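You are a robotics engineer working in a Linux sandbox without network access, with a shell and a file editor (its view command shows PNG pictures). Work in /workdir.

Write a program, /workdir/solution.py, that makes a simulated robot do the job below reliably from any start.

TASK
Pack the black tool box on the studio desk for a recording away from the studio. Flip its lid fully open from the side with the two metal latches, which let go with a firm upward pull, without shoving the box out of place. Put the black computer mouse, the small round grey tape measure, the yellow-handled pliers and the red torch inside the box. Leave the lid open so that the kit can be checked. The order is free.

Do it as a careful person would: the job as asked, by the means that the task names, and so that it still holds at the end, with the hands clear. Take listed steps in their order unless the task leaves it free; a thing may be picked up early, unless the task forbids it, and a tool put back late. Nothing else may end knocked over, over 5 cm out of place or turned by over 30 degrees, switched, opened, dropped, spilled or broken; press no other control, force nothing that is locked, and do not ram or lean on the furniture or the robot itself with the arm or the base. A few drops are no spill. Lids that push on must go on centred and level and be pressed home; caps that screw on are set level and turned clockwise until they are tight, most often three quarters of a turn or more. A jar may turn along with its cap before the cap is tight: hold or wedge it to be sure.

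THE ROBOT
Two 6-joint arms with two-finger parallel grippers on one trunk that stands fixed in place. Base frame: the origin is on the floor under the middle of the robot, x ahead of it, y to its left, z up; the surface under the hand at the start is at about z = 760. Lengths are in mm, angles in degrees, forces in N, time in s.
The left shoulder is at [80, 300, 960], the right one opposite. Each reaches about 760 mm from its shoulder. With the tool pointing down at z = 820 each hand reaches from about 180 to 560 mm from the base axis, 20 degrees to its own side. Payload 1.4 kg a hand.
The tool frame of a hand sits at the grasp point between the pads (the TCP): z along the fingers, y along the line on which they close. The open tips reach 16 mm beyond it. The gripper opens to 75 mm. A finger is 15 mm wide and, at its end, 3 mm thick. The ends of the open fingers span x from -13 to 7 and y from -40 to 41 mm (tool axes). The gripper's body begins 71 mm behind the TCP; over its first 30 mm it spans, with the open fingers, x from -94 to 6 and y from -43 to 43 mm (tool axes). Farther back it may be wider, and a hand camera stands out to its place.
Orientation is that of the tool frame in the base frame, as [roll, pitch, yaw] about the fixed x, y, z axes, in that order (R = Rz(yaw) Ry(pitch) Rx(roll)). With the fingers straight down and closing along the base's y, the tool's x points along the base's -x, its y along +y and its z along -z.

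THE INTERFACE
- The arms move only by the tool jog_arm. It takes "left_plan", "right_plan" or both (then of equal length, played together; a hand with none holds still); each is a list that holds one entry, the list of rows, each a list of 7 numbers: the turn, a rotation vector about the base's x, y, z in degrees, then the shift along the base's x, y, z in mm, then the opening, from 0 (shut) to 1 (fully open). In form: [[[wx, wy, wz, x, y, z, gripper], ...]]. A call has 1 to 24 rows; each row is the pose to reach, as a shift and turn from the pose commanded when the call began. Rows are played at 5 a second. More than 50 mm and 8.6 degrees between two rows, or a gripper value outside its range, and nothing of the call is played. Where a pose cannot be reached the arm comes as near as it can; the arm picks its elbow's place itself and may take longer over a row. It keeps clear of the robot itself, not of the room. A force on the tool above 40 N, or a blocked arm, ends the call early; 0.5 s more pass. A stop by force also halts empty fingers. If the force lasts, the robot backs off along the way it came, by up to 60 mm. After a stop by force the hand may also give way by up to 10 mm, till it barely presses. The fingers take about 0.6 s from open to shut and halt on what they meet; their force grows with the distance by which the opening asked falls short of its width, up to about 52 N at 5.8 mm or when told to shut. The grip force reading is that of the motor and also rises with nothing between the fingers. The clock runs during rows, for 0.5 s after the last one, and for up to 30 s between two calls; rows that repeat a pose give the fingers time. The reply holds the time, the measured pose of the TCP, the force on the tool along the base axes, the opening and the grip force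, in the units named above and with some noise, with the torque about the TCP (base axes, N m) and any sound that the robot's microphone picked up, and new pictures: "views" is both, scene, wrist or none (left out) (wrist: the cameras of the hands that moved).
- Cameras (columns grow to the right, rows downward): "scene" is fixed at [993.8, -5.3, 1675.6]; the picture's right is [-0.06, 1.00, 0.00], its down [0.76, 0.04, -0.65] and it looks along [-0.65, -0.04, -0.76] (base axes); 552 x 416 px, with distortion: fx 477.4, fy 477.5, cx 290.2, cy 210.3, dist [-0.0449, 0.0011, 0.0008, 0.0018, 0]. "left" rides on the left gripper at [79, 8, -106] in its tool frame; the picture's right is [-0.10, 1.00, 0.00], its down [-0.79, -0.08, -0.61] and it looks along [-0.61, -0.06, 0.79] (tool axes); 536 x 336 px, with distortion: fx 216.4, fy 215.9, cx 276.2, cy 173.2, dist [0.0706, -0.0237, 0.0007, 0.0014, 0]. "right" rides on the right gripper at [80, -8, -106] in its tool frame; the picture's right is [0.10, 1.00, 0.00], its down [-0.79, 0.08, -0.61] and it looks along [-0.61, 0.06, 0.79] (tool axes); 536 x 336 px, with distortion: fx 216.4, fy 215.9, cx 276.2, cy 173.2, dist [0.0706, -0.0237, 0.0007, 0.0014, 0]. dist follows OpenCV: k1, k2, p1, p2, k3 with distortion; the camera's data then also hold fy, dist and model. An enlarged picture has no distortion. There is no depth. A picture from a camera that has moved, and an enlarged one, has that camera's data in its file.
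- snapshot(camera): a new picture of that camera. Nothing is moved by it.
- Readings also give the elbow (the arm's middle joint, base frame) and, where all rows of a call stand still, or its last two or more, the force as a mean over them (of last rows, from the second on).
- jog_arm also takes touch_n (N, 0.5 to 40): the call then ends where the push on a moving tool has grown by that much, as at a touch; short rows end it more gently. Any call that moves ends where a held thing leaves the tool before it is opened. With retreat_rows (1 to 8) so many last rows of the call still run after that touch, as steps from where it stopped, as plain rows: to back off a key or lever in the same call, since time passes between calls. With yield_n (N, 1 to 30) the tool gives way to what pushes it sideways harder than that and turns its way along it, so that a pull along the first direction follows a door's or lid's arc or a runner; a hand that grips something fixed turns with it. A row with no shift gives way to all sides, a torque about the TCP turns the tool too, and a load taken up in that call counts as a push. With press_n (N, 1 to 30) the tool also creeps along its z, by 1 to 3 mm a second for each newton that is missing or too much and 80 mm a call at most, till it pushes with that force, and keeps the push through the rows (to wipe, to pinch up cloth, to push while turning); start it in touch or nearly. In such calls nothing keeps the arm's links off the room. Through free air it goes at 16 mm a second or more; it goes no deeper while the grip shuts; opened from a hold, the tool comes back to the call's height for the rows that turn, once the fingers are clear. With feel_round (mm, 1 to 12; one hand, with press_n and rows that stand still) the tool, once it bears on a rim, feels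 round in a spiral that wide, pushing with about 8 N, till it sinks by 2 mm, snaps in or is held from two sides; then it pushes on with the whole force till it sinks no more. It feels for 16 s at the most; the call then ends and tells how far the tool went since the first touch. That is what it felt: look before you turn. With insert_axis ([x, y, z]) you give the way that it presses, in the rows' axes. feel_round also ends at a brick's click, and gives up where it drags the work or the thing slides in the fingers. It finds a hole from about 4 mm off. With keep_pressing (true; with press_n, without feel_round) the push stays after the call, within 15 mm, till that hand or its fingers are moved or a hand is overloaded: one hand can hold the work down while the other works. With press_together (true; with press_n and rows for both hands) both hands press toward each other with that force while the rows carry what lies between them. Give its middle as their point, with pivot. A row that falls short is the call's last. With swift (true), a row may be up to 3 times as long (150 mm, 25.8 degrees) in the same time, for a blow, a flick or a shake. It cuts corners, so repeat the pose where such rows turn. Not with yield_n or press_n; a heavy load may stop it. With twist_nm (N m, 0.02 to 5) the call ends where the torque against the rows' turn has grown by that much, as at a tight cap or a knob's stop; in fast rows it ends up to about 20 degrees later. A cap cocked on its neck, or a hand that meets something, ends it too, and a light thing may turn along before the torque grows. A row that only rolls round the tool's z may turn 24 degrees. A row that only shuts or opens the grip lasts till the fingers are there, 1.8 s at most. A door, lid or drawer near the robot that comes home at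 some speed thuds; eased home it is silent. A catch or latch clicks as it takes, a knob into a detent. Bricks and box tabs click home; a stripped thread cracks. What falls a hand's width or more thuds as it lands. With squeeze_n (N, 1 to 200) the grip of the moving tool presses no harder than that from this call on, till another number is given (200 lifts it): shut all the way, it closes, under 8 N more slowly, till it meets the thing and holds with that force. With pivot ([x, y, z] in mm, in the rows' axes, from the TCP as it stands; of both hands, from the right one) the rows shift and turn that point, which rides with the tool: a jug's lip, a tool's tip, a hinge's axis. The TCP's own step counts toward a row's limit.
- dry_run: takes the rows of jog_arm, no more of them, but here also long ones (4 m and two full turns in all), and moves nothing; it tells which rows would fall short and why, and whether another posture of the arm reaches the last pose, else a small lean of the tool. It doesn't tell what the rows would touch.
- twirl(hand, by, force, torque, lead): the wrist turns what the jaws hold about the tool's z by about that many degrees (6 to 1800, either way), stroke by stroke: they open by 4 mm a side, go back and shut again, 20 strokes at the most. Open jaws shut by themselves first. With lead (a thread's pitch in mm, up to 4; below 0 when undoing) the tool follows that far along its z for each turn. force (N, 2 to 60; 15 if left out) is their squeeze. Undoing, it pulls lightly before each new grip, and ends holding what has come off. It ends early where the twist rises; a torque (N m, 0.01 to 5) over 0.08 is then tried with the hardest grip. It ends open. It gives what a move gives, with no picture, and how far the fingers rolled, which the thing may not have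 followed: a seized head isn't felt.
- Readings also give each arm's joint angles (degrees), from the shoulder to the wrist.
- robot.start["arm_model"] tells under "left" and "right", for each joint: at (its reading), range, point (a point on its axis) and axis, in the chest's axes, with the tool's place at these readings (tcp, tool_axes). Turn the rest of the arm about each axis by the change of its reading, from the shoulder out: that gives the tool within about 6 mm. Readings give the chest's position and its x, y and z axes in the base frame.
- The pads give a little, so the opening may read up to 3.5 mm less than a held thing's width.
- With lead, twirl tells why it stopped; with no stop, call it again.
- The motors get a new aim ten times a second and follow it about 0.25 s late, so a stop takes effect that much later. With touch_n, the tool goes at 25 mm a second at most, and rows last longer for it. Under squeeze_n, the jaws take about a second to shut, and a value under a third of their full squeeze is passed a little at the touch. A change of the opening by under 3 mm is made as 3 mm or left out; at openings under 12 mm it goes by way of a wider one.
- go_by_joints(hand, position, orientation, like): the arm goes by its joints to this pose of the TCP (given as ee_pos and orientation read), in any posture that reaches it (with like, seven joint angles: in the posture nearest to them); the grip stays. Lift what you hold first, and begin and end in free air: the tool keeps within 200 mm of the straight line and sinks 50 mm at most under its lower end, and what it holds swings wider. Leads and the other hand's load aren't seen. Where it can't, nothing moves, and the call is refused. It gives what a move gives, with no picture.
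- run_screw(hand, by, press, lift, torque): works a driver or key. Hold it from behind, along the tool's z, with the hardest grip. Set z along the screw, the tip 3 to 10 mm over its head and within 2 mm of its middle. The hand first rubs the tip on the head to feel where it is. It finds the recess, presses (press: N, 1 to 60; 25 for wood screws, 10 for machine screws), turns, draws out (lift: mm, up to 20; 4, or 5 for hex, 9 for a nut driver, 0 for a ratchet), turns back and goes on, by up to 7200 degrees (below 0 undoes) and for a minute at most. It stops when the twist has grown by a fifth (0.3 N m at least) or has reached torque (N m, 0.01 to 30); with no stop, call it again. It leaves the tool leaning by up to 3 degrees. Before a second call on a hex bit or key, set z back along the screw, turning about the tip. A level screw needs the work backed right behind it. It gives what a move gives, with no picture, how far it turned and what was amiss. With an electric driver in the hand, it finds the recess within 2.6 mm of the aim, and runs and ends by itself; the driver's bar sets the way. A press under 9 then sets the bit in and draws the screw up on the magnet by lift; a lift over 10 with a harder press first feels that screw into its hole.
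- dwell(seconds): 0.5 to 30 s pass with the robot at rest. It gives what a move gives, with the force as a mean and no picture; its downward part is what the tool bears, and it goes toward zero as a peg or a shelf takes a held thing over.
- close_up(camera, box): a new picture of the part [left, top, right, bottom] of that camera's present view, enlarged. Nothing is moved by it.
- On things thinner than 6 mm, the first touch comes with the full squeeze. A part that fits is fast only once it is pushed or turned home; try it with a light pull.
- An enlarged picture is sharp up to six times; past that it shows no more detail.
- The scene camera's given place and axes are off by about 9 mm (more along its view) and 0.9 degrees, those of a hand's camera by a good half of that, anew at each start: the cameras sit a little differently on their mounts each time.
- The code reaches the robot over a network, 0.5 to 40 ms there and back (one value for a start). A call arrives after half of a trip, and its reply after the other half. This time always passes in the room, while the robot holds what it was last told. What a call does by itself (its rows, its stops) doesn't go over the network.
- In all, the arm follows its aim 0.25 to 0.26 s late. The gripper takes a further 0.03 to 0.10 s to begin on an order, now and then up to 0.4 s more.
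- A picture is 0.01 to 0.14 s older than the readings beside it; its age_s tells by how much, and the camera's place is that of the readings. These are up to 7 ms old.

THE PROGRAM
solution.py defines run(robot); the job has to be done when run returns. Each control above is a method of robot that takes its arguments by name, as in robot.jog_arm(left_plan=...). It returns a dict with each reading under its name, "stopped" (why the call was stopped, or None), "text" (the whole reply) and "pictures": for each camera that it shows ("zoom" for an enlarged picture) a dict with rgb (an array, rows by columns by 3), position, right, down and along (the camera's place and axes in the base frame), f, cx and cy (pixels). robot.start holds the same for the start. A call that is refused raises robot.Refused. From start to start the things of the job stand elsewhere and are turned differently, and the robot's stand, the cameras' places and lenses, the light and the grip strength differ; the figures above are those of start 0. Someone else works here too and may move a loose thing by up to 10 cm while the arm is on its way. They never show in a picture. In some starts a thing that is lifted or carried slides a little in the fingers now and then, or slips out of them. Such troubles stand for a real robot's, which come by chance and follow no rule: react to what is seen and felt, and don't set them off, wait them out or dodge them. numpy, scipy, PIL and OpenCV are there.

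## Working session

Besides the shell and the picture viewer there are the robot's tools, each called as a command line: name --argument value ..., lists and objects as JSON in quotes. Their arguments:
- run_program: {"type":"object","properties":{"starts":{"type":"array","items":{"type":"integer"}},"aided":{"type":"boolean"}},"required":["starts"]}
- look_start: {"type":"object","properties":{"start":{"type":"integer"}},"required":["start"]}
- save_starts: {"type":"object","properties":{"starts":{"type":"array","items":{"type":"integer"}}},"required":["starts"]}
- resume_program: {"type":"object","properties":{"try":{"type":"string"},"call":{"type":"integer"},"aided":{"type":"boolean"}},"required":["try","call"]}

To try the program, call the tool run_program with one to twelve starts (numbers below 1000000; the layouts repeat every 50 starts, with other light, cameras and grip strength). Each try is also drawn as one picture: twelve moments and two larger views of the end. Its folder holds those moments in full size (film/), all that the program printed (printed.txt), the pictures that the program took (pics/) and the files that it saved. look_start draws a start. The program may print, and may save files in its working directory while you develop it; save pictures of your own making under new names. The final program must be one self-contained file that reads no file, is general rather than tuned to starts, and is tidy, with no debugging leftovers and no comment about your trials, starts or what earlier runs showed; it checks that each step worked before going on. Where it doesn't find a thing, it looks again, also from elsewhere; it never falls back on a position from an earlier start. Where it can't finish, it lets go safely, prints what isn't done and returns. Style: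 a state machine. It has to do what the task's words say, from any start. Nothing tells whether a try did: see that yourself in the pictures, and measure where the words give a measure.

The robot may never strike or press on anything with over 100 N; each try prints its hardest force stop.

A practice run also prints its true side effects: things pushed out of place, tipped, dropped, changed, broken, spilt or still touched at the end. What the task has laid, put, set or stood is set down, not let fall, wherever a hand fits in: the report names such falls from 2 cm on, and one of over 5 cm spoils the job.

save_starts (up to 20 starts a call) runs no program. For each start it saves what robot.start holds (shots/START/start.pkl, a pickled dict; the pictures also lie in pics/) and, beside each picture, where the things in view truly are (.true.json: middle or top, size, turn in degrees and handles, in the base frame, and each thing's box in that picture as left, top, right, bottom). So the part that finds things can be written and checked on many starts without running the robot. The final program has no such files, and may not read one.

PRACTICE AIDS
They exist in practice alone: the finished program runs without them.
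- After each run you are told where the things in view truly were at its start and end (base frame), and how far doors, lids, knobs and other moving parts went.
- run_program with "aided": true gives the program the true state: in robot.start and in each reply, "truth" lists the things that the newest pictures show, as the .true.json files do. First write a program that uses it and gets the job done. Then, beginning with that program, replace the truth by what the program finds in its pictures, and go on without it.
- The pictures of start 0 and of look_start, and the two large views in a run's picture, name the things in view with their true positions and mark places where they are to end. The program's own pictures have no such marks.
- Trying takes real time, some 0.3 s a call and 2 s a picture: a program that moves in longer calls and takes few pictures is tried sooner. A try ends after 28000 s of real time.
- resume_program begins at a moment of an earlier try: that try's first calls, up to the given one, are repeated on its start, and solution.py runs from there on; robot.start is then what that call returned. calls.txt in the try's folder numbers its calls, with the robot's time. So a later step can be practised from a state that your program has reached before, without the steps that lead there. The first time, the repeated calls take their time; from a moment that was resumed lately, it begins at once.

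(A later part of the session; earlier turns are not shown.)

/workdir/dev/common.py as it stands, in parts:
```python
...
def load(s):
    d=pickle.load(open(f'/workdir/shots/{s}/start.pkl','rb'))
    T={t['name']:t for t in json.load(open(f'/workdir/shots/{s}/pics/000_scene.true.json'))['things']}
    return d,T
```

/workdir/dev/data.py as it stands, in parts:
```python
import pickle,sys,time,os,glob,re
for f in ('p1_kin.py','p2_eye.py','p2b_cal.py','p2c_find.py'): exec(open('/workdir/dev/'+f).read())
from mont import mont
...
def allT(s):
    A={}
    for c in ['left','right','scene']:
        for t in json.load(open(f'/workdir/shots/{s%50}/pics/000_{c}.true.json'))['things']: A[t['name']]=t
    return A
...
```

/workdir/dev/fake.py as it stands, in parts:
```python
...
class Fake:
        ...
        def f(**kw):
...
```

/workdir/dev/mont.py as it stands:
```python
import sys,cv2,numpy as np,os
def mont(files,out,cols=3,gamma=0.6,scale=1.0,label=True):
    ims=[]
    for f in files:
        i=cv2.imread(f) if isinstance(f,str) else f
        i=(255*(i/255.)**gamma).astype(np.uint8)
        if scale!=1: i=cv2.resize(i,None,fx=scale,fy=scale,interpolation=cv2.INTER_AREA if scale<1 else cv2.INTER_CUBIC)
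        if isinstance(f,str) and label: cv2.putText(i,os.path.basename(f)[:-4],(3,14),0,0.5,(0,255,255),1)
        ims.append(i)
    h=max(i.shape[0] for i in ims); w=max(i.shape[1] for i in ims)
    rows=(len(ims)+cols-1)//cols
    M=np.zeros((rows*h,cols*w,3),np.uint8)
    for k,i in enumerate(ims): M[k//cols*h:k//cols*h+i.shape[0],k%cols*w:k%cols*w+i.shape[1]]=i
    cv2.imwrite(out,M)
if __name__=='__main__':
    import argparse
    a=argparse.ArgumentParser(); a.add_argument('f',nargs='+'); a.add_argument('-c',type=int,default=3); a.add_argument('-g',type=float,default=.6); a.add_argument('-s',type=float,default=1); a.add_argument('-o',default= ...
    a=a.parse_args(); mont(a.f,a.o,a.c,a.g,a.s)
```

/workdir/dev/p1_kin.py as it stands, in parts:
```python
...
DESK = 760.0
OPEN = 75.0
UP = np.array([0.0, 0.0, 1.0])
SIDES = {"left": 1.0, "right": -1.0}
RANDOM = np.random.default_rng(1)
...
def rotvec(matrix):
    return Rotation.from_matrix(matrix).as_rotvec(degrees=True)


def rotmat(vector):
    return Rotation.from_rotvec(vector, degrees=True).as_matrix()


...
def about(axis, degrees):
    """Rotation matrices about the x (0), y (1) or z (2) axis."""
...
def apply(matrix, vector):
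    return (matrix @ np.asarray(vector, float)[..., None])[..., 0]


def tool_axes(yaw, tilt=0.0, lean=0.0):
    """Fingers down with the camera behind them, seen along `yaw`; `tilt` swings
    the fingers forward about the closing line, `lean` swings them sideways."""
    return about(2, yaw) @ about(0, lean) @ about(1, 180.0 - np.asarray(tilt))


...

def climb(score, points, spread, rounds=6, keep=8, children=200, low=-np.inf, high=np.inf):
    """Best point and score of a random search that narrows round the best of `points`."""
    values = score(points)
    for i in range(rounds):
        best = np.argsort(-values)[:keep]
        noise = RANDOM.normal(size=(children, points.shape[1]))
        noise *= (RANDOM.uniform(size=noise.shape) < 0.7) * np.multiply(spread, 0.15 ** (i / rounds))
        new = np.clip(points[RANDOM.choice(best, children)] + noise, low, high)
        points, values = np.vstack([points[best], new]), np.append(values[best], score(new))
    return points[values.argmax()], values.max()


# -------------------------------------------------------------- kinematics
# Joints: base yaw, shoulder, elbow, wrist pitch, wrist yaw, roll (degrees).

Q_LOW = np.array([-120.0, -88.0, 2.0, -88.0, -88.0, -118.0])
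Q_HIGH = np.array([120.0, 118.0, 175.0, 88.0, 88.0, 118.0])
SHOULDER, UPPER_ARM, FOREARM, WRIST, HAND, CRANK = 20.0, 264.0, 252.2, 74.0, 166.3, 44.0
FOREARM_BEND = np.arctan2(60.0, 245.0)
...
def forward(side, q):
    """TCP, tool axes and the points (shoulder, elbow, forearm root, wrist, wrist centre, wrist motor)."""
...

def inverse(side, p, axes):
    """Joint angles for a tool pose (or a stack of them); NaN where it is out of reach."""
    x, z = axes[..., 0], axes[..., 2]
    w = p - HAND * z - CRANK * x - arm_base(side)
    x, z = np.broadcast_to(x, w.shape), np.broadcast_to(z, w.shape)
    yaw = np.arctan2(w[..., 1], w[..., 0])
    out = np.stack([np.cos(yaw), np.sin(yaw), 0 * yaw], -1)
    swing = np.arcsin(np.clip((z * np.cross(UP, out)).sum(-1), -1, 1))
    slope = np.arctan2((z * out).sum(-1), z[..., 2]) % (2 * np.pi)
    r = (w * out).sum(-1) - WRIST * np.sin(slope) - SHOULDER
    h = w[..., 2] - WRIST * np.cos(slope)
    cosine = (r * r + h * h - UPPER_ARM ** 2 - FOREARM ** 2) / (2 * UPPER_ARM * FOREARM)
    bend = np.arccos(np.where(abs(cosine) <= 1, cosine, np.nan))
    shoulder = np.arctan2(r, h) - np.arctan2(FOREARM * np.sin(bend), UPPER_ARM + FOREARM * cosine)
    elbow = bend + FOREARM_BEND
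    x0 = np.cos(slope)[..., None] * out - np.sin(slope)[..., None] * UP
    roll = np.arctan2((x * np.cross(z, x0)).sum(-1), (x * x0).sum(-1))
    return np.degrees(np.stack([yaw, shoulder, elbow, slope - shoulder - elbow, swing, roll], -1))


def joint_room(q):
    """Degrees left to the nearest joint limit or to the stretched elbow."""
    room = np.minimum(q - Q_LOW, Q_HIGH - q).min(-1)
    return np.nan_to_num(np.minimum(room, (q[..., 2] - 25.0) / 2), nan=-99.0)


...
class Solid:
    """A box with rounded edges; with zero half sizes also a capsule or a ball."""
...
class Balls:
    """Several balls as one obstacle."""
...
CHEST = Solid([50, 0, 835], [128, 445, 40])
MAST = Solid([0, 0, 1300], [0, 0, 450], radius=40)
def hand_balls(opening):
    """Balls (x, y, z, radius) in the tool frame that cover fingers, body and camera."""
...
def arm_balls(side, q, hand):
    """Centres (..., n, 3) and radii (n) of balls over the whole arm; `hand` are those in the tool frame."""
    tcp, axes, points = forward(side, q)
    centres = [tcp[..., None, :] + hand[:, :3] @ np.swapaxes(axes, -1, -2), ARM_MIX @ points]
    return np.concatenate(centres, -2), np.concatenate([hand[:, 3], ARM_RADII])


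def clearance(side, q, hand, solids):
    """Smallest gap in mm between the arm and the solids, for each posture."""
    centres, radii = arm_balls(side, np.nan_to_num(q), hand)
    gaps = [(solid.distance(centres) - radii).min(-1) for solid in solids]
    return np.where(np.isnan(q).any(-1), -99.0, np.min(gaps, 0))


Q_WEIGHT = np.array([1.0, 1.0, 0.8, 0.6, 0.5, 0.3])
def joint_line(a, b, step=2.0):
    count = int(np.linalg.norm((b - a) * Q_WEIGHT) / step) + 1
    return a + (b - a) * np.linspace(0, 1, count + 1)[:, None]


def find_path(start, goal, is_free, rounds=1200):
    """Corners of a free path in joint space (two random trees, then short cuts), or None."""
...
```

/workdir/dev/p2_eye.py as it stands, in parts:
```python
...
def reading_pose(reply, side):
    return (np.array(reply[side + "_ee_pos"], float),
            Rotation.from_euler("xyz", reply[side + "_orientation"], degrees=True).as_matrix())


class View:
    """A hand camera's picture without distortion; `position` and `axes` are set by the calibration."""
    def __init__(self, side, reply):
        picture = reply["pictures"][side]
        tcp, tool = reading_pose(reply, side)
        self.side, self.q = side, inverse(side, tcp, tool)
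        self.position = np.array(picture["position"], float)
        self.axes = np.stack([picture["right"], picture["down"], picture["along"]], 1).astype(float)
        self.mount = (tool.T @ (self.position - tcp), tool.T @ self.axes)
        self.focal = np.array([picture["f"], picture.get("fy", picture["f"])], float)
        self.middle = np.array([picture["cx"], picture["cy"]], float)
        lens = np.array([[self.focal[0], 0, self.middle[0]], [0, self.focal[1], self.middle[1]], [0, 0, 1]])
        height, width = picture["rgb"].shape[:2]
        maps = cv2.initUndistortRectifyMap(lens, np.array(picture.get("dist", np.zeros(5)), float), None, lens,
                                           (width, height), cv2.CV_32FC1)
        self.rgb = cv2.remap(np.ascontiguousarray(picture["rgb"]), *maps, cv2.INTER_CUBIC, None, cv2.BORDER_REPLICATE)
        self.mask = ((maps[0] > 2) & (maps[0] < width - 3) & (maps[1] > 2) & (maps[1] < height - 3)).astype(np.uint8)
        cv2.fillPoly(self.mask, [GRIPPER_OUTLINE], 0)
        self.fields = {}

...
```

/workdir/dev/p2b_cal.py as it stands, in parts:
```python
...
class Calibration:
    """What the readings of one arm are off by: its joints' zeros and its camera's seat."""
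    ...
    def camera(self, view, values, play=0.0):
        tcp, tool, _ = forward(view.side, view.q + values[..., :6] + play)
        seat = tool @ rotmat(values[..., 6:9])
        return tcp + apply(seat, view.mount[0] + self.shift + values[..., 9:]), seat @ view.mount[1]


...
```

```bash
cd /workdir/dev; export OMP_NUM_THREADS=1 OPENBLAS_NUM_THREADS=1
cat > t21.py <<'E'
from data import *
def jac(S,q):
    p,R,_=forward(S,q+np.vstack([0*q,np.eye(6)*.01])); return np.c_[(p[1:]-p[0])/1000,np.radians(rotvec(R[1:]@R[0].T))]/np.radians(.01)
A=[];B=[]
for run in ('017_start2','017_start7'):
  st,log=pickle.load(open('../runs/'+run+'/log.pkl','rb'))
  for S in SIDES:
    aim=reading_pose(st,S)
    for i,(n,kw,r) in enumerate(log):
        if S+'_plan' in kw:
            W=np.array(kw[S+'_plan'][0]); aim=(aim[0]+W[-1,3:6],rotmat(W[-1,:3])@aim[1])
            P,R=reading_pose(r,S); qr=inverse(S,P,R); qc=inverse(S,*aim)
            if r['stopped']: aim=(P,R); continue
            J=jac(S,qr); tau=-J@np.r_[r[S+'_force'],r[S+'_torque']]; A.append(np.radians(qc-qr)); B.append(tau)
            if i>52 and run=='017_start2':
                w=np.linalg.solve(J,np.radians(qc-qr)*[80,80,80,10,10,10]); print(i+1,'dq',qc-qr,'tau',tau.round(2).tolist(),'F',w[:3],'read',r[S+'_force'],'aim-read',aim[0]-P)
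A=np.array(A);B=np.array(B); ok=~np.isnan(A).any(1); A,B=A[ok],B[ok]
for j in range(6): k=np.polyfit(A[:,j],B[:,j],1); print(j,k.round(2).tolist(),np.std(B[:,j]-np.polyval(k,A[:,j])).round(2),np.degrees(A[:,j].std()).round(2))
E
python t21.py; grep -A25 "tool box lid" ../runs/01[0-4]*/printed.txt | head -0; for r in ../runs/01[2-4]*; do echo $r; tail -25 $r/printed.txt | cut -c1-200; done
```

```text
54 dq [-0.9  1.9  1.8 -0.7  2.7  0.4] tau [-1.69, 3.18, 2.67, 0.53, 0.12, 0.33] F [-8.3 -3.6 -9.8] read [4.5, 2.5, 8.1] aim-read [ -7.2  -1.3 -28.5]
55 dq [-1.   2.4  1.1  0.2  3.3  0.5] tau [-0.69, 2.82, 1.3, -0.45, 0.43, 0.03] F [ 3.8 -2.6 -6.3] read [-1.4, 2.2, 7.1] aim-read [ -8.1  -0.9 -30.9]
57 dq [-0.9  2.2  1.3 -2.7  3.1 -0.1] tau [-0.31, 2.41, 0.21, -1.13, 0.54, -0.08] F [-1.5 -3.8 -9. ] read [-5.8, 2.3, 5.9] aim-read [  1.1  -0.9 -29.3]
59 dq [-0.9  1.9  0.1 -1.2  3.1 -0. ] tau [0.54, 1.02, -1.39, -1.73, 0.44, -0.3] F [10.7 -2.3 -2.4] read [-10.0, 1.6, 2.3] aim-read [  1.3  -0.8 -21.7]
60 dq [-0.7  1.3 -0.3 -0.7  2.5  0.3] tau [0.21, 0.67, -0.82, -0.91, 0.38, -0.16] F [11.7 -1.5  0.2] read [-6.7, 0.9, 0.9] aim-read [  1.2  -0.9 -14.3]
61 dq [-0.5  0.9 -0.7 -0.2  1.5  0.5] tau [0.32, -0.16, -1.66, -1.35, 0.04, -0.2] F [13.4 -0.4  2.7] read [-8.2, 1.3, -0.7] aim-read [ 1.4 -0.7 -7.2]
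62 dq [-0.4  0.1 -0.7 -0.   1.   0.3] tau [-0.63, -0.67, -0.42, 0.17, -0.0, 0.15] F [ 8.5 -0.6  3.3] read [-0.8, 0.7, -2.3] aim-read [ 1.2 -1.2 -0. ]
63 dq [-0.3 -0.6 -0.7  0.4  0.   0.5] tau [0.46, -1.32, -1.47, -0.48, -0.18, -0.08] F [ 4.9 -0.3  4.1] read [-4.3, -0.4, -3.8] aim-read [ 0.  -2.2  7.4]
64 dq [-0.1 -0.7 -1.6  1.2 -1.1  0.9] tau [1.67, -3.35, -4.56, -2.33, -0.66, -0.52] F [14.7  1.1  9.3] read [-14.3, 0.1, -8.6] aim-read [ 0.  -3.  14.9]
65 dq [-0.  -0.9 -2.3  2.  -2.3  0.8] tau [1.28, -3.64, -3.79, -1.52, -0.67, -0.31] F [24.2  1.8 14.3] read [-9.3, -0.5, -9.0] aim-read [-0.3 -4.8 21.8]
66 dq [-0.1 -1.5 -2.5  2.3 -3.2  0.4] tau [1.3, -4.49, -4.23, -1.51, -0.87, -0.35] F [22.9  1.1 15.9] read [-9.3, -0.5, -11.0] aim-read [-1.3 -7.8 29.1]
67 dq [-0.1 -2.  -2.9  2.7 -4.3  0.3] tau [1.27, -5.22, -4.47, -1.3, -1.07, -0.38] F [25.2  1.2 18.7] read [-8.8, -0.6, -12.9] aim-read [-2.2 -9.7 36.7]
68 dq [ 0.  -2.6 -2.9  2.9 -5.4  0. ] tau [2.26, -6.68, -6.14, -2.3, -1.35, -0.74] F [22.   1.1 19.5] read [-13.8, -0.9, -16.2] aim-read [ -3.1 -11.4  44.1]
70 dq [-0.1 -2.9 -2.4  2.4 -5.7  0.4] tau [0.63, -4.86, -3.53, -0.89, -1.09, -0.22] F [13.3  0.7 16.4] read [-4.3, 0.1, -11.0] aim-read [ -4.2 -12.6  44.6]
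72 dq [-0.  -2.2 -3.4  3.6 -5.8  0.7] tau [1.97, -6.5, -5.86, -2.43, -1.46, -0.77] F [38.1  1.9 27.1] read [-13.0, -0.1, -15.6] aim-read [ -6.4 -12.2  43.7]
74 dq [-1.5  2.4  1.5 -3.   3.3 -1. ] tau [-2.64, 4.53, 2.81, -0.06, 0.75, -0.1] F [ -2.3  -6.2 -10. ] read [1.3, 6.5, 11.3] aim-read [  0.9  -5.  -31.6]
76 dq [-1.3  2.7  0.9  0.2  3.1 -0.4] tau [-1.8, 3.76, 2.58, 0.23, 0.59, 0.01] F [ 7.9 -3.8 -5.4] read [2.1, 4.0, 9.2] aim-read [ -7.5  -4.2 -31.2]
77 dq [-0.3  0.7 -0.6  0.5  0.3 -0.1] tau [0.68, -0.22, -0.9, -0.74, 0.01, -0.26] F [12.5 -0.1  3.7] read [-4.1, 0.0, -0.7] aim-read [-0.3 -1.5 -3.9]
../runs/012_start40
Traceback (most recent call last):
  File "solution.py", line 85, in run
    b.joint(S,[450,200,1030],R,grip=0.8)
    ~~~~~~~^^^^^^^^^^^^^^^^^^^^^^^^^^^^^
  File "solution.py", line 64, in joint
    q0=ik(side,*s.pose(side)); q1=ik(side,np.array(p,float),R); assert ok(q1,0),(q1,p)
                                                                       ~~^^^^^^
AssertionError: (array([ -3.9,  27.8,  60.7,  88.1, -39.9,  84.9]), [450, 200, 1030])
../runs/013_start40
dn tcp [510.8  91.6 961.4] [179.6, 39.9, 89.7] F [0.8, -0.3, 1.1] 60.0 lid -0.0 box [510.0, 60.0, 821.0] -90.0 0 []
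dn tcp [511.1  91.5 958.6] [179.6, 39.9, 89.7] F [4.2, 0.4, 4.4] 60.0 lid -0.0 box [510.0, 60.0, 822.0] -90.0 0 []
dn tcp [511.1  91.5 958.3] [179.4, 40.0, 89.5] F [4.7, -0.1, 5.9] 60.0 lid -0.0 box [510.0, 60.0, 822.0] -90.0 0 []
dn tcp [510.9  91.6 957.9] [178.7, 40.1, 89.1] F [4.7, 0.3, 6.6] 60.0 lid -0.0 box [510.0, 60.0, 822.0] -90.0 0 []
dn tcp [511.   91.9 957.6] [178.5, 40.3, 89.0] F [5.7, -0.2, 8.4] 59.7 lid -0.0 box [510.0, 60.0, 822.0] -90.0 0 []
dn tcp [510.7  91.7 957.5] [178.1, 40.6, 88.9] F [4.6, 1.1, 9.1] 60.0 lid -0.0 box [510.0, 60.0, 822.0] -90.0 0 []
dn tcp [510.7  91.8 957.3] [178.1, 41.0, 88.9] F [4.1, 0.3, 9.5] 60.0 lid -0.0 box [510.0, 60.0, 822.0] -90.0 0 []
dn tcp [510.8  91.9 956.8] [178.0, 41.5, 89.1] F [0.0, 3.3, 10.1] 60.0 lid -0.0 box [510.0, 60.0, 822.0] -90.0 0 []
shut tcp [513.2  91.9 957. ] [177.0, 41.8, 87.9] F [1.9, 4.3, 9.4] 22.8 lid -0.0 box [510.0, 60.0, 822.0] -90.0 0 []
up tcp [513.3  92.  957.4] [177.3, 41.6, 87.6] F [-8.1, 4.5, 0.5] 22.8 lid -0.0 box [510.0, 60.0, 822.0] -90.0 0 []
up tcp [513.5  91.8 958. ] [178.1, 41.0, 87.7] F [-7.0, 3.4, -0.9] 22.4 lid -0.0 box [510.0, 60.0, 822.0] -90.0 0 []
up tcp [513.5  91.8 958.5] [178.8, 40.4, 87.8] F [-5.9, 2.9, -3.4] 22.4 lid -0.0 box [510.0, 60.0, 822.0] -90.0 0 []
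up tcp [513.5  91.7 959. ] [179.7, 39.5, 87.9] F [-9.6, 3.7, -6.9] 22.4 lid 0.0 box [510.0, 60.0, 822.0] -90.0 0 []
up tcp [513.9  93.1 959.5] [-179.6, 38.6, 88.1] F [-9.5, 1.9, -8.8] 22.0 lid 0.0 box [510.0, 60.0, 822.0] -90.0 0 []
up tcp [515.   93.  960.4] [-178.5, 37.4, 88.6] F [-8.8, 2.6, -11.9] 22.0 lid 0.1 box [510.0, 59.0, 822.0] -89.0 0 []
up tcp [516.5  92.8 961.8] [-177.6, 37.1, 89.2] F [-7.1, 1.9, -12.6] 22.0 lid 0.2 box [510.0, 59.0, 823.0] -89.0 1 []
up tcp [516.7  93.  963.2] [-177.0, 36.9, 90.0] F [-1.7, 0.2, -12.3] 22.0 lid 0.2 box [509.0, 59.0, 823.0] -88.0 1 []
up tcp [516.3  92.9 963.3] [-177.1, 36.9, 90.0] F [1.3, 0.1, -10.7] 22.0 lid 0.2 box [509.0, 59.0, 823.0] -88.0 1 []
up tcp [510.7  95.  967.5] [-175.2, 36.4, 92.8] F [6.2, -0.9, -6.8] 22.0 lid 3.6 box [503.0, 61.0, 822.0] -86.0 0 []
up tcp [509.2  95.7 969.2] [-174.6, 36.3, 93.6] F [8.0, -2.3, -7.6] 21.7 lid 4.3 box [501.0, 62.0, 822.0] -86.0 0 []
up tcp [508.2  96.3 969.8] [-174.1, 36.2, 94.2] F [3.1, -1.3, -9.6] 21.7 lid 4.8 box [499.0, 62.0, 822.0] -85.0 0 []
up tcp [505.8  98.2 971.7] [-173.4, 36.0, 95.3] F [7.3, -1.4, -10.7] 21.7 lid 5.6 box [496.0, 64.0, 822.0] -84.0 0 []
up tcp [502.8  99.2 974.3] [-172.9, 35.8, 96.1] F [7.0, -1.1, -10.3] 21.7 lid 6.8 box [493.0, 65.0, 822.0] -84.0 1 []
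up tcp [499.8 100.3 978.8] [-172.6, 35.7, 96.6] F [11.2, -2.4, -6.5] 21.7 lid 8.2 box [491.0, 66.0, 824.0] -83.0 2 []
up tcp [496.9 100.8 982. ] [-172.5, 35.7, 96.9] F [-7.5, 2.2, -14.7] 21.7 lid 9.3 box [489.0, 67.0, 826.0] -83.0 2 []
../runs/014_start40
soft tcp [505.2 101.6 988. ] [-175.8, 35.7, 95.1] F [1.6, 0.7, -10.2] 22.4 lid 13.7 box [489.0, 68.0, 823.0] -83.0 1 []
up tcp [511.6 102.4 994.6] [-178.2, 36.2, 93.8] F [6.2, -0.5, -8.2] 22.4 lid 18.5 box [486.0, 68.0, 822.0] -83.0 0 []
up tcp [513.  103.  996.8] [-178.6, 36.1, 93.6] F [-8.8, 1.6, -12.1] 22.0 lid 20.2 box [483.0, 68.0, 822.0] -83.0 0 []
up tcp [512.6 103.3 996.7] [-179.0, 36.3, 93.5] F [2.9, -0.5, -7.5] 22.0 lid 20.0 box [483.0, 68.0, 822.0] -83.0 0 []
up tcp [514.5 103.4 999.5] [-179.5, 36.3, 93.3] F [-1.3, 0.6, -9.9] 22.0 lid 21.9 box [482.0, 68.0, 822.0] -83.0 0 []
up tcp [ 516.2  103.6 1000.5] [-179.6, 36.3, 93.3] F [-2.4, 1.3, -10.0] 22.0 lid 22.8 box [482.0, 68.0, 822.0] -83.0 0 []
up tcp [ 516.4  103.9 1000.6] [-179.7, 36.4, 93.2] F [3.2, 0.0, -6.3] 22.0 lid 22.8 box [482.0, 68.0, 822.0] -83.0 0 []
up tcp [ 517.5  104.4 1001.5] [-179.8, 36.4, 93.3] F [-6.0, 1.5, -10.7] 22.0 lid 23.5 box [482.0, 68.0, 822.0] -83.0 0 []
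open tcp [ 517.5   95.9 1019.8] [178.0, 39.8, 91.4] F [1.7, 0.5, -1.7] 52.1 lid 2.0 box [482.0, 68.0, 822.0] -83.0 0 []
 tcp [ 517.6   95.8 1020.2] [177.9, 39.8, 91.4] F [1.4, 0.1, -1.5] 52.1 lid 2.0 box [482.0, 68.0, 822.0] -83.0 0 []
numpy/linalg/_linalg.py:2431: RuntimeWarning: invalid value encountered in det
  r = _umath_linalg.det(a, signature=signature)
Traceback (most recent call last):
  File "/workdir/dev/t21.py", line 14, in <module>
    J=jac(S,qr); tau=-J@np.r_[r[S+'_force'],r[S+'_torque']]; A.append(np.radians(qc-qr)); B.append(tau)
  File "/workdir/dev/t21.py", line 3, in jac
    p,R,_=forward(S,q+np.vstack([0*q,np.eye(6)*.01])); return np.c_[(p[1:]-p[0])/1000,np.radians(rotvec(R[1:]@R[0].T))]/np.radians(.01)
                                                                                                 ~~~~~~^^^^^^^^^^^^^^
  File "<string>", line 30, in rotvec
  File "scipy/spatial/transform/_rotation.pyx", line 1159, in scipy.spatial.transform._rotation.Rotation.from_matrix
numpy.linalg.LinAlgError: SVD did not converge
```

```bash
cd /workdir/dev; export OMP_NUM_THREADS=1 OPENBLAS_NUM_THREADS=1
cat > t22.py <<'E'
from data import *
np.set_printoptions(precision=2)
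for run in ('017_start2','017_start7','015_start1','015_start3'):
  st,log=pickle.load(open('../runs/'+run+'/log.pkl','rb'))
  for S in SIDES:
    aim=reading_pose(st,S); D=[];H=[]; last=inverse(S,*aim); head=np.zeros(6)
    for i,(n,kw,r) in enumerate(log[:50]):
        if S+'_plan' in kw:
            W=np.array(kw[S+'_plan'][0]); Q=inverse(S,aim[0]+W[:,3:6],rotmat(W[:,:3])@aim[1]); aim=(aim[0]+W[-1,3:6],rotmat(W[-1,:3])@aim[1])
            P,R=reading_pose(r,S); qr=inverse(S,P,R); d=Q[-1]-np.vstack([last,Q])[-3:][0]; last=Q[-1]
            if r['stopped']: aim=(P,R); continue
            D.append(Q[-1]-qr); H.append(np.where(abs(d)>1.5,np.sign(d),np.nan))
    D=np.array(D);H=np.array(H); o=[]
    for j in range(6):
        m=~np.isnan(H[:,j]+D[:,j]); k=np.polyfit(H[m,j],D[m,j],1); o.append('%.2f%+.2f(%.2f)'%(*k,np.std(D[m,j]-np.polyval(k,H[m,j]))))
    print(run,S[0],len(D),' '.join(o))
E
python t22.py 2>&1 | grep -v Warn; cat fake.py; cat ../runs/017_start2/calls.txt | sed -n '1,12p;50,56p'
```

```text
  m=~np.isnan(H[:,j]+D[:,j]); k=np.polyfit(H[m,j],D[m,j],1); o.append('%.2f%+.2f(%.2f)'%(*k,np.std(D[m,j]-np.polyval(k,H[m,j]))))
  m=~np.isnan(H[:,j]+D[:,j]); k=np.polyfit(H[m,j],D[m,j],1); o.append('%.2f%+.2f(%.2f)'%(*k,np.std(D[m,j]-np.polyval(k,H[m,j]))))
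  m=~np.isnan(H[:,j]+D[:,j]); k=np.polyfit(H[m,j],D[m,j],1); o.append('%.2f%+.2f(%.2f)'%(*k,np.std(D[m,j]-np.polyval(k,H[m,j]))))
017_start2 l 16 0.31+0.09(0.38) 0.50+0.14(0.35) 0.44-0.09(0.49) 0.32+0.12(0.41) 0.28-0.03(0.32) 0.43+0.01(0.31)
017_start2 r 14 0.21+0.03(0.17) 0.50+0.04(0.36) 0.67-0.16(0.49) 0.28+0.07(0.25) 0.50+0.01(0.23) 0.35-0.00(0.19)
017_start7 l 14 0.17+0.01(0.07) 0.45+0.02(0.33) 0.33+0.08(0.59) 0.37-0.09(0.12) 0.43-0.10(0.16) 0.43-0.05(0.14)
017_start7 r 16 0.19-0.05(0.14) 0.43+0.07(0.10) 0.26-0.03(0.25) 0.26+0.05(0.22) 0.34+0.09(0.21) 0.31-0.03(0.28)
015_start1 l 12 0.28-0.09(0.21) 0.47+0.13(0.24) 0.79-0.46(0.29) 0.36+0.12(0.05) 0.35+0.02(0.14) 0.39-0.02(0.11)
015_start1 r 15 0.34+0.01(0.21) 0.06-0.06(0.29) 0.61-0.64(0.02) 0.31+0.31(0.17) 0.76-0.06(0.14) 0.26-0.10(0.37)
015_start3 l 12 0.15+0.09(0.11) 0.24-0.24(0.00) 0.46-0.09(0.00) 0.55-0.22(0.09) 0.36-0.14(0.11) 0.26+0.01(0.30)
015_start3 r 15 0.10+0.02(0.05) 0.49+0.19(0.30) 0.62-0.20(0.41) 0.24+0.25(0.05) 0.38+0.06(0.18) 0.35+0.04(0.10)
import sys,runpy,pickle,json,numpy as np,os,io,contextlib
from scipy.spatial.transform import Rotation as Rot
class Fake:
    class Refused(Exception): pass
    def __init__(s,n):
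        s.start=pickle.load(open(f'/workdir/shots/{n}/start.pkl','rb'))
        s.start['truth']=json.load(open(f'/workdir/shots/{n}/pics/000_scene.true.json'))['things']; s.s=dict(s.start)
    def __getattr__(s,name):
        def f(**kw):
            s.s=dict(s.s)
            for side in('left','right'):
                if side+'_plan' in kw:
                    w=np.array(kw[side+'_plan'][0][-1])
                    s.s[side+'_ee_pos']=list(np.array(s.s[side+'_ee_pos'])+w[3:6])
                    s.s[side+'_orientation']=list((Rot.from_rotvec(w[:3],degrees=True)*Rot.from_euler('xyz',s.s[side+'_orientation'],degrees=True)).as_euler('xyz',degrees=True))
                    s.s[side+'_gripper_width']=75*w[6]
            return s.s
        return f
if __name__=='__main__':
    g=runpy.run_path('/workdir/solution.py'); os.chdir('/tmp')
    with contextlib.redirect_stdout(io.StringIO()): g['run'](Fake(int(sys.argv[1])))
    print('fake ok')
1 1.7 s jog_arm
2 3.4 s jog_arm
3 6.0 s jog_arm
4 8.7 s jog_arm
5 12.2 s jog_arm
6 12.2 s snapshot
7 14.5 s jog_arm
8 14.5 s snapshot
9 16.2 s jog_arm
10 16.2 s snapshot
11 21.5 s jog_arm
12 21.5 s snapshot
50 93.4 s jog_arm
51 95.5 s jog_arm
52 96.2 s jog_arm
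53 96.9 s jog_arm
54 97.6 s jog_arm
55 98.3 s jog_arm
56 98.3 s snapshot
```

```bash
cd /workdir/dev; export OMP_NUM_THREADS=1 OPENBLAS_NUM_THREADS=1
cat > p3_arm.py <<'E'


# -------------------------------------------------------------------- arms

class Failed(Exception):
    """A step did not work; the state machine decides what follows."""


class Arm:
    """One arm, moved in true joint angles: the readings plus the calibration."""

    FRICTION = np.array([0.12, 0.3, 0.25, 0.22, 0.27, 0.25])
    STIFFNESS = np.array([90.0, 90.0, 90.0, 12.0, 12.0, 12.0])

    def __init__(self, robot, side):
        self.robot, self.side = robot, side
        self.reply = robot.start
        self.calibration = Calibration()
        self.aim = reading_pose(self.reply, side)
        self.goal = self.q
        self.heading, self.trim = np.zeros(6), np.zeros(6)
        self.opening, self.squeeze = OPEN, None
        self.load, self.weight = np.zeros((0, 4)), 0.0

    @property
    def q(self):
        return inverse(self.side, *reading_pose(self.reply, self.side), nearest=True) + self.calibration.values[:6]

    @property
    def pose(self):
        return forward(self.side, self.q)[:2]

    @property
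    def miss(self):
        return self.pose[0] - forward(self.side, self.goal)[0]

    @property
    def width(self):
        return self.reply[self.side + "_gripper_width"]

    @property
    def balls(self):
        return np.vstack([hand_balls(max(self.opening, self.width)), self.load])

    def give(self, q, force):
        """Degrees by which the order must lead each joint for the TCP to exert a force."""
        tcp = forward(self.side, q + np.vstack([np.zeros(6), np.degrees(0.001) * np.eye(6)]))[0]
        return np.degrees((tcp[1:] - tcp[0]) @ force / self.STIFFNESS)

    def play(self, postures, force=None, **options):
        """Send the postures as rows, each ahead of friction and load; False after a stop."""
        poses = []
        for q in postures:
            self.heading = np.clip(self.heading + (q - self.goal) / 0.15, -1, 1)
            self.goal = q
            lead = self.trim + self.FRICTION * self.heading + self.give(q, force(q) if force else self.weight * UP)
            poses.append(forward(self.side, np.clip(q + lead - self.calibration.values[:6], Q_LOW - 1.5, Q_HIGH + 1.5))[:2])
        return self.send(poses, **options)

    def send(self, poses, **options):
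        rows, last = [], self.aim
        for tcp, axes in poses:
            swing = rotvec(axes @ last[1].T)
            parts = int(max(np.linalg.norm(tcp - last[0]) / 48, np.linalg.norm(swing) / 8.4)) + 1
            rows += [(last[0] + (tcp - last[0]) * t, rotmat(swing * t) @ last[1]) for t in np.arange(1, parts + 1) / parts]
            last = (tcp, axes)
        if self.squeeze:
            options["squeeze_n"] = self.squeeze
        for i in range(0, len(rows), 24):
            plan = [[*rotvec(axes @ self.aim[1].T), *(tcp - self.aim[0]), self.opening / OPEN] for tcp, axes in rows[i:i + 24]]
            self.reply = self.robot.jog_arm(**{self.side + "_plan": [np.round(plan, 4).tolist()]}, **options)
            if self.reply["stopped"]:
                self.aim, self.goal, self.trim = reading_pose(self.reply, self.side), self.q, np.zeros(6)
                return False
            self.aim = rows[i:i + 24][-1]
        return True

    def follow(self, line, step, **options):
        """Move along a dense line of postures, by about `step` mm a row."""
        tcp = forward(self.side, line)[0]
        length = np.maximum(np.linalg.norm(np.diff(tcp, axis=0), axis=1), 5.2 * np.linalg.norm(np.diff(line, axis=0), axis=1))
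        run = np.r_[0, np.cumsum(length / np.broadcast_to(step, len(line))[1:] + 1e-9)]
        stops = np.linspace(0, run[-1], int(run[-1]) + 2)[1:]
        return self.play(np.stack([np.interp(stops, run, column) for column in line.T], 1), **options)

    def straight(self, tcp, axes=None, step=10.0, **options):
        start, start_axes, _ = forward(self.side, self.goal)
        t = np.linspace(0, 1, 25)[:, None]
        swing = np.zeros(3) if axes is None else rotvec(axes @ start_axes.T)
        line = inverse(self.side, start + (tcp - start) * t, rotmat(swing * t) @ start_axes, nearest=True)
        return self.follow(np.clip(line, Q_LOW - 1, Q_HIGH + 1), step, **options)

    def settle(self, tolerance=1.5):
        """In free air, work off what sag and friction leave between the goal and the readings."""
        for _ in range(4):
            if np.linalg.norm(self.miss) < tolerance:
                break
            error = self.goal - self.q
            heading = np.where(abs(error) > 0.12, np.sign(error), self.heading)
            self.trim = np.clip(self.trim + np.where(heading * self.heading > 0, 0.8, 0.4) * error, -5, 5)
            self.heading = heading
            self.play([self.goal])

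    def grip(self, opening, squeeze=None):
        self.opening, self.squeeze = float(np.clip(opening, 0, OPEN)), squeeze or self.squeeze
        self.send([self.aim] * 3)

    def look(self):
        view = View(self.side, {**self.reply, "pictures": self.robot.snapshot(camera=self.side)["pictures"]})
        view.position, view.axes = self.calibration.camera(view, self.calibration.values)
        return view

    def solids(self, q=None):
        """The arm as an obstacle to the other one."""
        hand = np.vstack([[(-5, 0, -5, 34), (-25, 0, -40, 52), (-44, 0, -95, 62), (65, 0, -113, 42)], self.load])
        return [Balls(*arm_balls(self.side, self.q if q is None else q, hand))]

    def route(self, goal, solids, margin=35.0):
        """A line of postures round the solids, closer to them only near a tight start or goal."""
        start, balls = self.goal, self.balls
        ends = np.array([start, goal])
        tight = clearance(self.side, ends, balls, solids) - 2

        def is_free(q):
            away = np.linalg.norm((q[:, None] - ends) * Q_WEIGHT, axis=-1)
            needed = np.minimum(wanted, (tight + 0.03 * wanted * np.maximum(away - 2, 0)).min(1))
            return (clearance(self.side, q, balls, solids) > needed) & (joint_room(q) > min(0, joint_room(ends).min() - 1))

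        for wanted in (margin, margin / 2, margin / 5):
            path = find_path(start, goal, is_free)
            if path:
                return np.vstack([joint_line(a, b, 0.5) for a, b in zip(path, path[1:])])
        raise Failed("no free path for the %s arm" % self.side)

    def travel(self, goal, solids, margin=35.0):
        line = self.route(goal, solids, margin)
        self.trim = np.zeros(6)
        return self.follow(line, np.clip(clearance(self.side, line, self.balls, solids) * 0.8, 8, 40))
E
python - <<'E'
s=open('p1_kin.py').read()
s=s.replace('''def inverse(side, p, axes):
    """Joint angles for a tool pose (or a stack of them); NaN where it is out of reach."""''','''def inverse(side, p, axes, nearest=False):
    """Joint angles for a tool pose (or a stack of them); out of reach they are NaN, or the nearest."""''')
s=s.replace("bend = np.arccos(np.where(abs(cosine) <= 1, cosine, np.nan))","bend = np.arccos(np.clip(cosine, -1, 1) if nearest else np.where(abs(cosine) <= 1, cosine, np.nan))").replace("UPPER_ARM + FOREARM * cosine)","UPPER_ARM + FOREARM * np.cos(bend))")
s=s.replace('''def climb(score''','''def pose_of(frame, point, axes=np.eye(3)):
    """A point and axes given in a frame (origin, axes), in the base frame."""
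    return frame[0] + apply(frame[1], point), frame[1] @ axes


def climb(score''')
s=s.replace('''    return points[values.argmax()], values.max()
''','''    return points[values.argmax()], values.max()


def search(score, low, high, count=2000, rounds=6):
    """Best point and score between two corners."""
    low, high = np.array(low, float), np.array(high, float)
    points = RANDOM.uniform(low, high, (count, len(low)))
    return climb(score, points, 0.12 * (high - low), rounds, max(count // 200, 8), max(count // 6, 200), low, high)
''')
open('p1_kin.py','w').write(s)
s=open('p2_eye.py').read().replace("inverse(side, tcp, tool)","inverse(side, tcp, tool, nearest=True)"); open('p2_eye.py','w').write(s)
E
cat > p4_box.py <<'E'


# ----------------------------------------------------------------- the box

class Box:
    """The tool box: its place (x, y, yaw) and its lid's angle."""

    HINGE = np.array([0.0, 106.0, 124.0])
    BAR_HEIGHT, LID_TOP, FLOOR, WIDE_OPEN = 191.0, 177.0, 4.0, 105.0
    INSIDE = np.array([190.0, 94.0])

    def __init__(self, place, angle=0.0):
        self.place, self.angle = np.array(place, float), angle

    @property
    def frame(self):
        return np.append(self.place[:2], DESK), about(2, self.place[2])

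    def lid_frame(self, angle):
        """The frame in which the lid, at any angle, keeps the coordinates it has when shut."""
        hinge, axes = pose_of(self.frame, self.HINGE, about(0, -np.asarray(angle, float)))
        return hinge - apply(axes, self.HINGE), axes

    @staticmethod
    def block(frame, centre, half, radius=0.0):
        return Solid(pose_of(frame, centre)[0], np.subtract(half, radius), frame[1], radius)

    def body(self):
        return [self.block(self.frame, (0, 0, 62), (199, 105, 62), 2)]

    def walls(self):
        return [self.block(self.frame, centre, half) for s in (-1, 1)
                for centre, half in (((0, 100 * s, 62), (199, 5, 62)), ((195 * s, 0, 62), (4, 105, 62)))]

    def lid(self, angle):
        return [self.block(self.lid_frame(angle), (0, 0, 150), (199, 105, 27), 10)]

    def bar(self, angle):
        return [self.block(self.lid_frame(angle), (0, 0, 187), (88, 12, 11), 6)]

    def skirt(self, angle):
        return [self.block(self.lid_frame(angle), (0, -102, 150), (199, 3, 27))]

    def solids(self, hollow=False):
        return (self.walls() if hollow else self.body()) + self.lid(self.angle) + self.bar(self.angle)


def room_and_gap(side, q, hand, solids, enough=25.0):
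    """How comfortable postures are, in mm: the lesser of their joint room and their clearance."""
    value = np.minimum(3 * joint_room(q), enough)
    reached = value > 0
    if reached.any():
        value[reached] = np.minimum(value[reached], clearance(side, q[reached], hand, solids))
    return np.where(reached, value, value - 60)


class Lift:
    """A way for one hand to hold the carry bar and raise the lid to an angle."""

    LOW, HIGH = (-1, -45, -30, -38, -25), (1, 50, 30, 38, 25)

    def __init__(self, box, side, angle, solids):
        self.box, self.side, self.angle, self.solids = box, side, angle, solids
        self.choice, self.value = search(self.score, self.LOW, self.HIGH, 1500, 5)

    def poses(self, angle, back=0.0, choices=None):
        flip, tilt, first_lean, last_lean, along = (self.choice if choices is None else choices).T
        lean = first_lean + (last_lean - first_lean) * np.asarray(angle) / self.angle
        axes = about(0, lean) @ tool_axes(180 * (flip > 0), tilt)
        tips = hand_balls(24)[:8]
        lowest = ((axes @ tips[:, :3].T)[..., 2, :] - tips[:, 3]).min(-1)
        rise = np.maximum(self.box.LID_TOP + 1 - lowest - self.box.BAR_HEIGHT, 0) / -axes[..., 2, 2]
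        point = np.multiply.outer(along, (1, 0, 0)) + self.box.BAR_HEIGHT * UP - axes[..., 2] * (rise + back)[..., None]
        return pose_of(self.box.lid_frame(angle), point, axes)

    def posture(self, angle, back=0.0, choices=None):
        return inverse(self.side, *self.poses(angle, back, choices))

    def score(self, choices):
        hand, values = hand_balls(45)[12:], []
        steps = [(angle, 0) for angle in np.linspace(0, self.angle, int(self.angle / 20) + 2)] + [(0, 30), (self.angle, 30)]
        for angle, back in steps:
            solids = self.solids + self.box.body() + self.box.lid(angle)
            values.append(room_and_gap(self.side, self.posture(angle, back, choices), hand, solids, 18) + (back > 0) * 6)
        _, tilt, first_lean, last_lean, along = abs(choices.T)
        strain = 0.06 * tilt + 0.1 * first_lean + 0.06 * last_lean + 0.04 * abs(choices[:, 2] - choices[:, 3]) + 0.1 * along
        return np.min(values, 0) - 0.5 * strain


class Push:
    """A way for the shut fingers of the other hand to get under the raised lid and push it over."""

    LOW, HIGH = (-140, -140, -60, -60, -35, -20, -180), (140, 140, 60, 60, 20, 40, 180)
    LAST = 88.0

    def __init__(self, box, side, gap, solids, holder):
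        self.box, self.side, self.gap, self.solids, self.holder = box, side, gap, solids, holder
        self.first = gap / 2
        self.choice, self.value = search(self.score, self.LOW, self.HIGH, 4000, 7)

    def poses(self, angle, back=0.0, choices=None):
        choices = self.choice if choices is None else choices
        share = ((np.asarray(angle) - self.first) / (self.LAST - self.first))[..., None]
        along, heading, rise = np.moveaxis(choices[..., 0:6:2] * (1 - share) + choices[..., 1:6:2] * share, -1, 0)
        depth = np.interp(angle, (30, 75), (0, 46)) + 0 * along
        tip = pose_of(self.box.lid_frame(angle), np.stack([along, 0 * along - 68 + depth / 5, 124 + depth], -1))[0]
        axes = tool_axes(self.box.place[2] + 90 + heading, 90 + rise) @ about(2, choices[..., 6])
        return tip - axes[..., 2] * (16 + back), axes

    def posture(self, angle, back=0.0, choices=None):
        return inverse(self.side, *self.poses(angle, back, choices))

    def score(self, choices):
        hand, box, values = hand_balls(0), self.box, []
        fixed = self.solids + box.body()
        for back in (0, 35, 70):
            solids = fixed + self.holder + box.lid(self.gap) + (box.lid(0) if back == 70 else [])
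            values.append(room_and_gap(self.side, self.posture(self.first, back, choices), hand, solids))
        values.append(room_and_gap(self.side, self.posture(self.gap, 0, choices), hand, fixed + self.holder))
        for angle in np.linspace(self.gap, self.LAST, 6):
            q = self.posture(angle, 0, choices)
            values.append(room_and_gap(self.side, q, hand[18:], fixed + box.lid(angle)) + 8)
            if angle > 55:
                values.append(room_and_gap(self.side, q, hand[:18], box.skirt(angle)) + 8)
        return np.min(values, 0) - 0.04 * abs(choices[:, 2:4]).sum(1) - 0.01 * abs(choices[:, :2]).sum(1)
E
sed -i "s/'p2c_find.py')/'p2c_find.py','p3_arm.py','p4_box.py')/" data.py
cat > t23.py <<'E'
from data import *
def truebox(T):
    ax=T['tool box lid']['axis']; return Box([*T['tool box']['centre'][:2],np.degrees(np.arctan2(-ax[1],-ax[0]))])
def dis(T):
    tum=np.array(T['tumbler']['centre']); return [Solid(tum,(0,0,10),radius=45),Solid(tum+[30,-120,0],(0,0,5),radius=55),Solid(tum+[100,900,60],(0,0,75),radius=35),CHEST,MAST,Solid([600,0,760],[450,900,68])]
if __name__=='__main__':
  for s in range(int(sys.argv[1]),50,2):
    T=allT(s); box=truebox(T); W=dis(T); t=time.time(); o='%2d %s '%(s,box.place.round())
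    L=max((Lift(box,S,103,W) for S in SIDES),key=lambda l:l.value); o+='follow %s %.0f %s'%(L.side[0],L.value,L.choice.round() if L.value>0 else '')
    if L.value<5:
      for S,O in(('left','right'),('right','left')):
        for g in(28,20,14):
            L=Lift(box,S,g,W)
            if L.value>2: break
        if L.value<-3: o+=' | %s no %.0f'%(S[0],L.value); continue
        H=Arm.solids(type('A',(),dict(side=S,load=np.zeros((0,4)))),L.posture(g))+Arm.solids(type('A',(),dict(side=S,load=np.zeros((0,4)))),L.posture(0))
        P=Push(box,O,g,W,H); o+=' | %s g%d %.0f %s push %.0f %s'%(S[0],g,L.value,L.choice[1:4].round().astype(int),P.value,P.choice.round().astype(int))
    print(o,'%.0fs'%(time.time()-t),flush=True)
E
(python t23.py 0 > /tmp/a.txt 2>&1 &  python t23.py 1 > /tmp/b.txt 2>&1; wait); cat /tmp/a.txt /tmp/b.txt | sed 's/  */ /g'
```

```text
 0 [535. 66. -74.] follow l -357 | l g28 15 [42 0 36] push 22 [ 52 51 -1 7 -3 21 -89] | r g14 2 [49 25 38] push 13 [ 5 -17 -3 2 -7 15 89] 4s
 2 [507. 162. -91.] follow r -357 | l g28 4 [-26 1 38] push 22 [53 86 -1 -2 -3 21 94] | r no -83 2s
 4 [446. 45. -93.] follow l -357 | l g28 16 [-12 0 38] push 23 [ 40 20 4 3 -3 21 -92] | r g28 15 [41 0 31] push 22 [83 20 2 -1 -5 21 93] 4s
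 6 [485. 133. -91.] follow r -357 | l g28 15 [33 2 38] push 22 [ 68 122 0 0 -3 21 -90] | r g14 15 [43 10 31] push 13 [ 0 -1 -2 0 -7 9 91] 4s
 8 [526. 21. -92.] follow l -357 | l g20 15 [42 4 34] push 21 [ 96 13 3 1 -7 23 -90] | r g20 15 [41 5 36] push 22 [-6 -1 -1 -4 -8 23 93] 4s
10 [643. 82. 99.] follow l 15 [ -1. -14. -26. 13. -0.] 1s
12 [521. 64. -78.] follow r -357 | l g28 15 [38 3 37] push 23 [ 57 55 -5 4 -2 21 -90] | r g14 14 [37 17 38] push 13 [-1 3 1 -2 -7 17 90] 4s
14 [582. 35. -92.] follow r -357 | l g14 14 [40 16 38] push 13 [ 19 19 1 3 -7 10 -90] | r g14 5 [-25 28 38] push 13 [ 2 -8 -4 0 -7 26 89] 4s
16 [522. 53. -93.] follow r -357 | l g20 16 [-10 8 37] push 22 [ 29 -2 -5 4 -8 23 -90] | r g20 15 [43 6 37] push 22 [ -3 -22 1 -2 -8 23 93] 4s
18 [511. 96. -81.] follow r -357 | l g28 15 [35 0 38] push 22 [ 68 48 1 3 -3 21 -92] | r g14 14 [44 14 35] push 13 [-5 3 -1 -1 -7 9 90] 4s
20 [598. 170. 88.] follow l 16 [ 1. -0. -22. 15. 0.] 0s
22 [ 560. -16. -178.] follow r 17 [ 1. 39. -0. 5. 0.] 0s
24 [599. 129. 91.] follow l 16 [ -1. 0. -20. 16. -1.] 1s
26 [488. 196. -81.] follow l -357 | l g28 16 [-11 1 38] push 22 [ 26 101 2 6 -3 21 -95] | r no -357 2s
28 [648. 78. 80.] follow r -70 | l no -357 | r no -70 1s
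30 [532. 49. 3.] follow l 17 [-1. 28. 1. 9. -0.] 0s
32 [559. 54. 89.] follow l 16 [ -0. -4. -16. 15. -0.] 1s
34 [546. 180. 95.] follow l 16 [ 0. 5. -13. 15. 0.] 1s
36 [575. 55. -90.] follow l -357 | l g14 15 [28 18 38] push 13 [-4 0 -3 1 -7 20 90] | r g14 5 [-24 19 38] push 13 [ 2 0 1 0 -8 11 -90] 4s
38 [547. 138. 89.] follow l 16 [ 0. -0. -16. 15. -0.] 1s
40 [510. 60. -90.] follow r -357 | l g28 11 [45 12 38] push 23 [52 22 0 -1 -5 22 90] | r g20 15 [43 5 38] push 22 [ 8 -31 2 -5 -7 23 90] 4s
42 [560. 172. 83.] follow l 16 [ 0. -1. -15. 25. -0.] 1s
44 [480. 91. -3.] follow l 16 [-0. 36. -0. 11. -1.] 0s
46 [530. 210. 103.] follow l 16 [ 0. 9. -8. 15. 0.] 1s
48 [556. 101. 65.] follow l 15 [ 0. -0. -16. 30. -0.] 1s
 1 [560. 10. -90.] follow l -357 | l g20 4 [-25 11 38] push 22 [-10 8 -2 1 -8 23 -92] | r g14 15 [37 15 36] push 13 [-1 -1 1 2 -7 14 90] 4s
 3 [498. 205. 92.] follow l 16 [ 1. -0. -7. 24. -0.] 1s
 5 [487. 219. 88.] follow l 16 [ 1. -0. -4. 30. -1.] 1s
 7 [574. -3. 89.] follow l 15 [ -1. -20. -18. 14. 0.] 1s
 9 [571. 130. -85.] follow r -357 | l g20 15 [35 8 38] push 21 [33 91 -2 -1 -7 23 89] | r no -357 2s
11 [ 450. 67. -101.] follow l -357 | l g28 15 [32 0 38] push 22 [ 91 7 7 7 -7 22 -88] | r g28 15 [42 0 29] push 22 [62 81 3 -7 -5 22 88] 4s
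13 [596. 89. 84.] follow l 16 [ -0. -1. -22. 18. -1.] 1s
15 [550. 112. 82.] follow l 16 [ 1. 1. -17. 15. 0.] 1s
17 [596. 125. -85.] follow l -357 | l g14 15 [-6 17 38] push 13 [ 1 73 -5 1 -7 16 89] | r no -357 2s
19 [532. 90. 79.] follow l 16 [ 1. -1. -16. 16. 1.] 1s
21 [630. 37. 88.] follow l 15 [ -0. -11. -30. 14. 0.] 1s
23 [555. 164. 87.] follow l 16 [ 1. -3. -16. 17. 0.] 1s
25 [519. 65. -95.] follow l -357 | l g20 16 [-7 9 37] push 21 [-3 41 3 -2 -7 22 90] | r g20 15 [43 6 38] push 22 [28 0 0 -2 -7 22 90] 4s
27 [ 553. 143. -103.] follow l -357 | l g14 16 [ 1 13 34] push 12 [-10 13 7 1 -6 14 90] | r no -107 2s
29 [564. 72. -92.] follow r -357 | l g20 11 [45 11 38] push 22 [-4 -1 3 -3 -8 24 90] | r g14 14 [44 18 38] push 13 [-1 -4 -2 -2 -7 10 90] 4s
31 [537. 126. -90.] follow r -357 | l g20 16 [-1 10 38] push 22 [41 10 1 -1 -8 23 92] | r g14 12 [44 21 38] push 13 [32 -2 -6 0 -7 25 89] 4s
33 [501. 179. 97.] follow l 17 [ 1. 2. -8. 14. -0.] 1s
35 [630. 76. -87.] follow l -357 | l no -357 | r no -357 0s
37 [540. 105. 116.] follow l 17 [ 0. 27. -0. 12. -0.] 1s
39 [630. 84. 87.] follow l 15 [ -0. 0. -29. 14. -0.] 1s
41 [558. 133. 120.] follow l 17 [ 0. 29. -0. 11. -0.] 1s
43 [460. 110. -90.] follow l -357 | l g28 16 [-10 4 38] push 23 [47 -2 1 -4 -4 21 92] | r g20 15 [42 1 33] push 21 [24 93 3 -4 -9 23 93] 4s
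45 [510. 60. -90.] follow l -357 | l g28 4 [-25 3 38] push 23 [ 19 0 4 6 -3 21 -97] | r g20 15 [42 7 37] push 21 [-3 31 -3 -5 -7 24 92] 4s
47 [510. 60. -90.] follow l -357 | l g28 11 [45 15 38] push 23 [ 43 40 -1 4 -2 21 -90] | r g20 15 [42 6 37] push 22 [-7 5 1 -2 -7 23 90] 4s
49 [569. 96. 97.] follow l 16 [ 0. 17. -17. 13. -0.] 1s
```

```bash
cd /workdir/dev; ls ../runs/014_start40/pics | tr '\n' ' ' | cut -c1-900; ls ../runs/014_start40/film; ls ../runs/017_start2/pics | tail -14 | tr '\n' ' '; ls ../runs/017_start7/pics | tail -14| tr '\n' ' '; for r in ../runs/0*; do echo $r $(ls $r/pics | grep -c zoom); done
```

```text
037_scene.json 037_scene.png 042_left.json 042_left.png 047_scene.json 047_scene.png 048_left.json 048_left.png 048_scene.json 048_scene.png 
00_0s.png
01_6s.png
02_11s.png
03_16s.png
04_22s.png
05_27s.png
06_27s.png
07_29s.png
08_35s.png
09_37s.png
10_38s.png
11_40s.png
069_left.json 069_left.png 071_left.json 071_left.png 084_left.json 084_left.png 086_left.json 086_left.png 088_left.json 088_left.png 090_left.json 090_left.png 094_left.json 094_left.png 089_right.json 089_right.png 091_right.json 091_right.png 094_right.json 094_right.png 096_right.json 096_right.png 098_right.json 098_right.png 100_right.json 100_right.png 104_right.json 104_right.png ../runs/002_start1 0
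../runs/005_start21 14
../runs/006_start40 6
../runs/007_start40 0
../runs/008_start40 12
../runs/009_start47 2
../runs/010_start40 0
../runs/011_start40 0
../runs/012_start40 0
../runs/013_start40 2
../runs/014_start40 0
../runs/015_start1 10
../runs/015_start10 10
../runs/015_start22 10
../runs/015_start3 10
../runs/016_start22 8
../runs/017_start2 0
../runs/017_start7 0
```

```bash
cd /workdir/runs; python ../dev/mont.py 014_start40/pics/048_left.png 014_start40/pics/048_scene.png 013_start40/pics/*zoom*.png 017_start2/pics/069_left.png 017_start2/pics/088_left.png -c 3 -g 0.5
```

```text
(no output)
```

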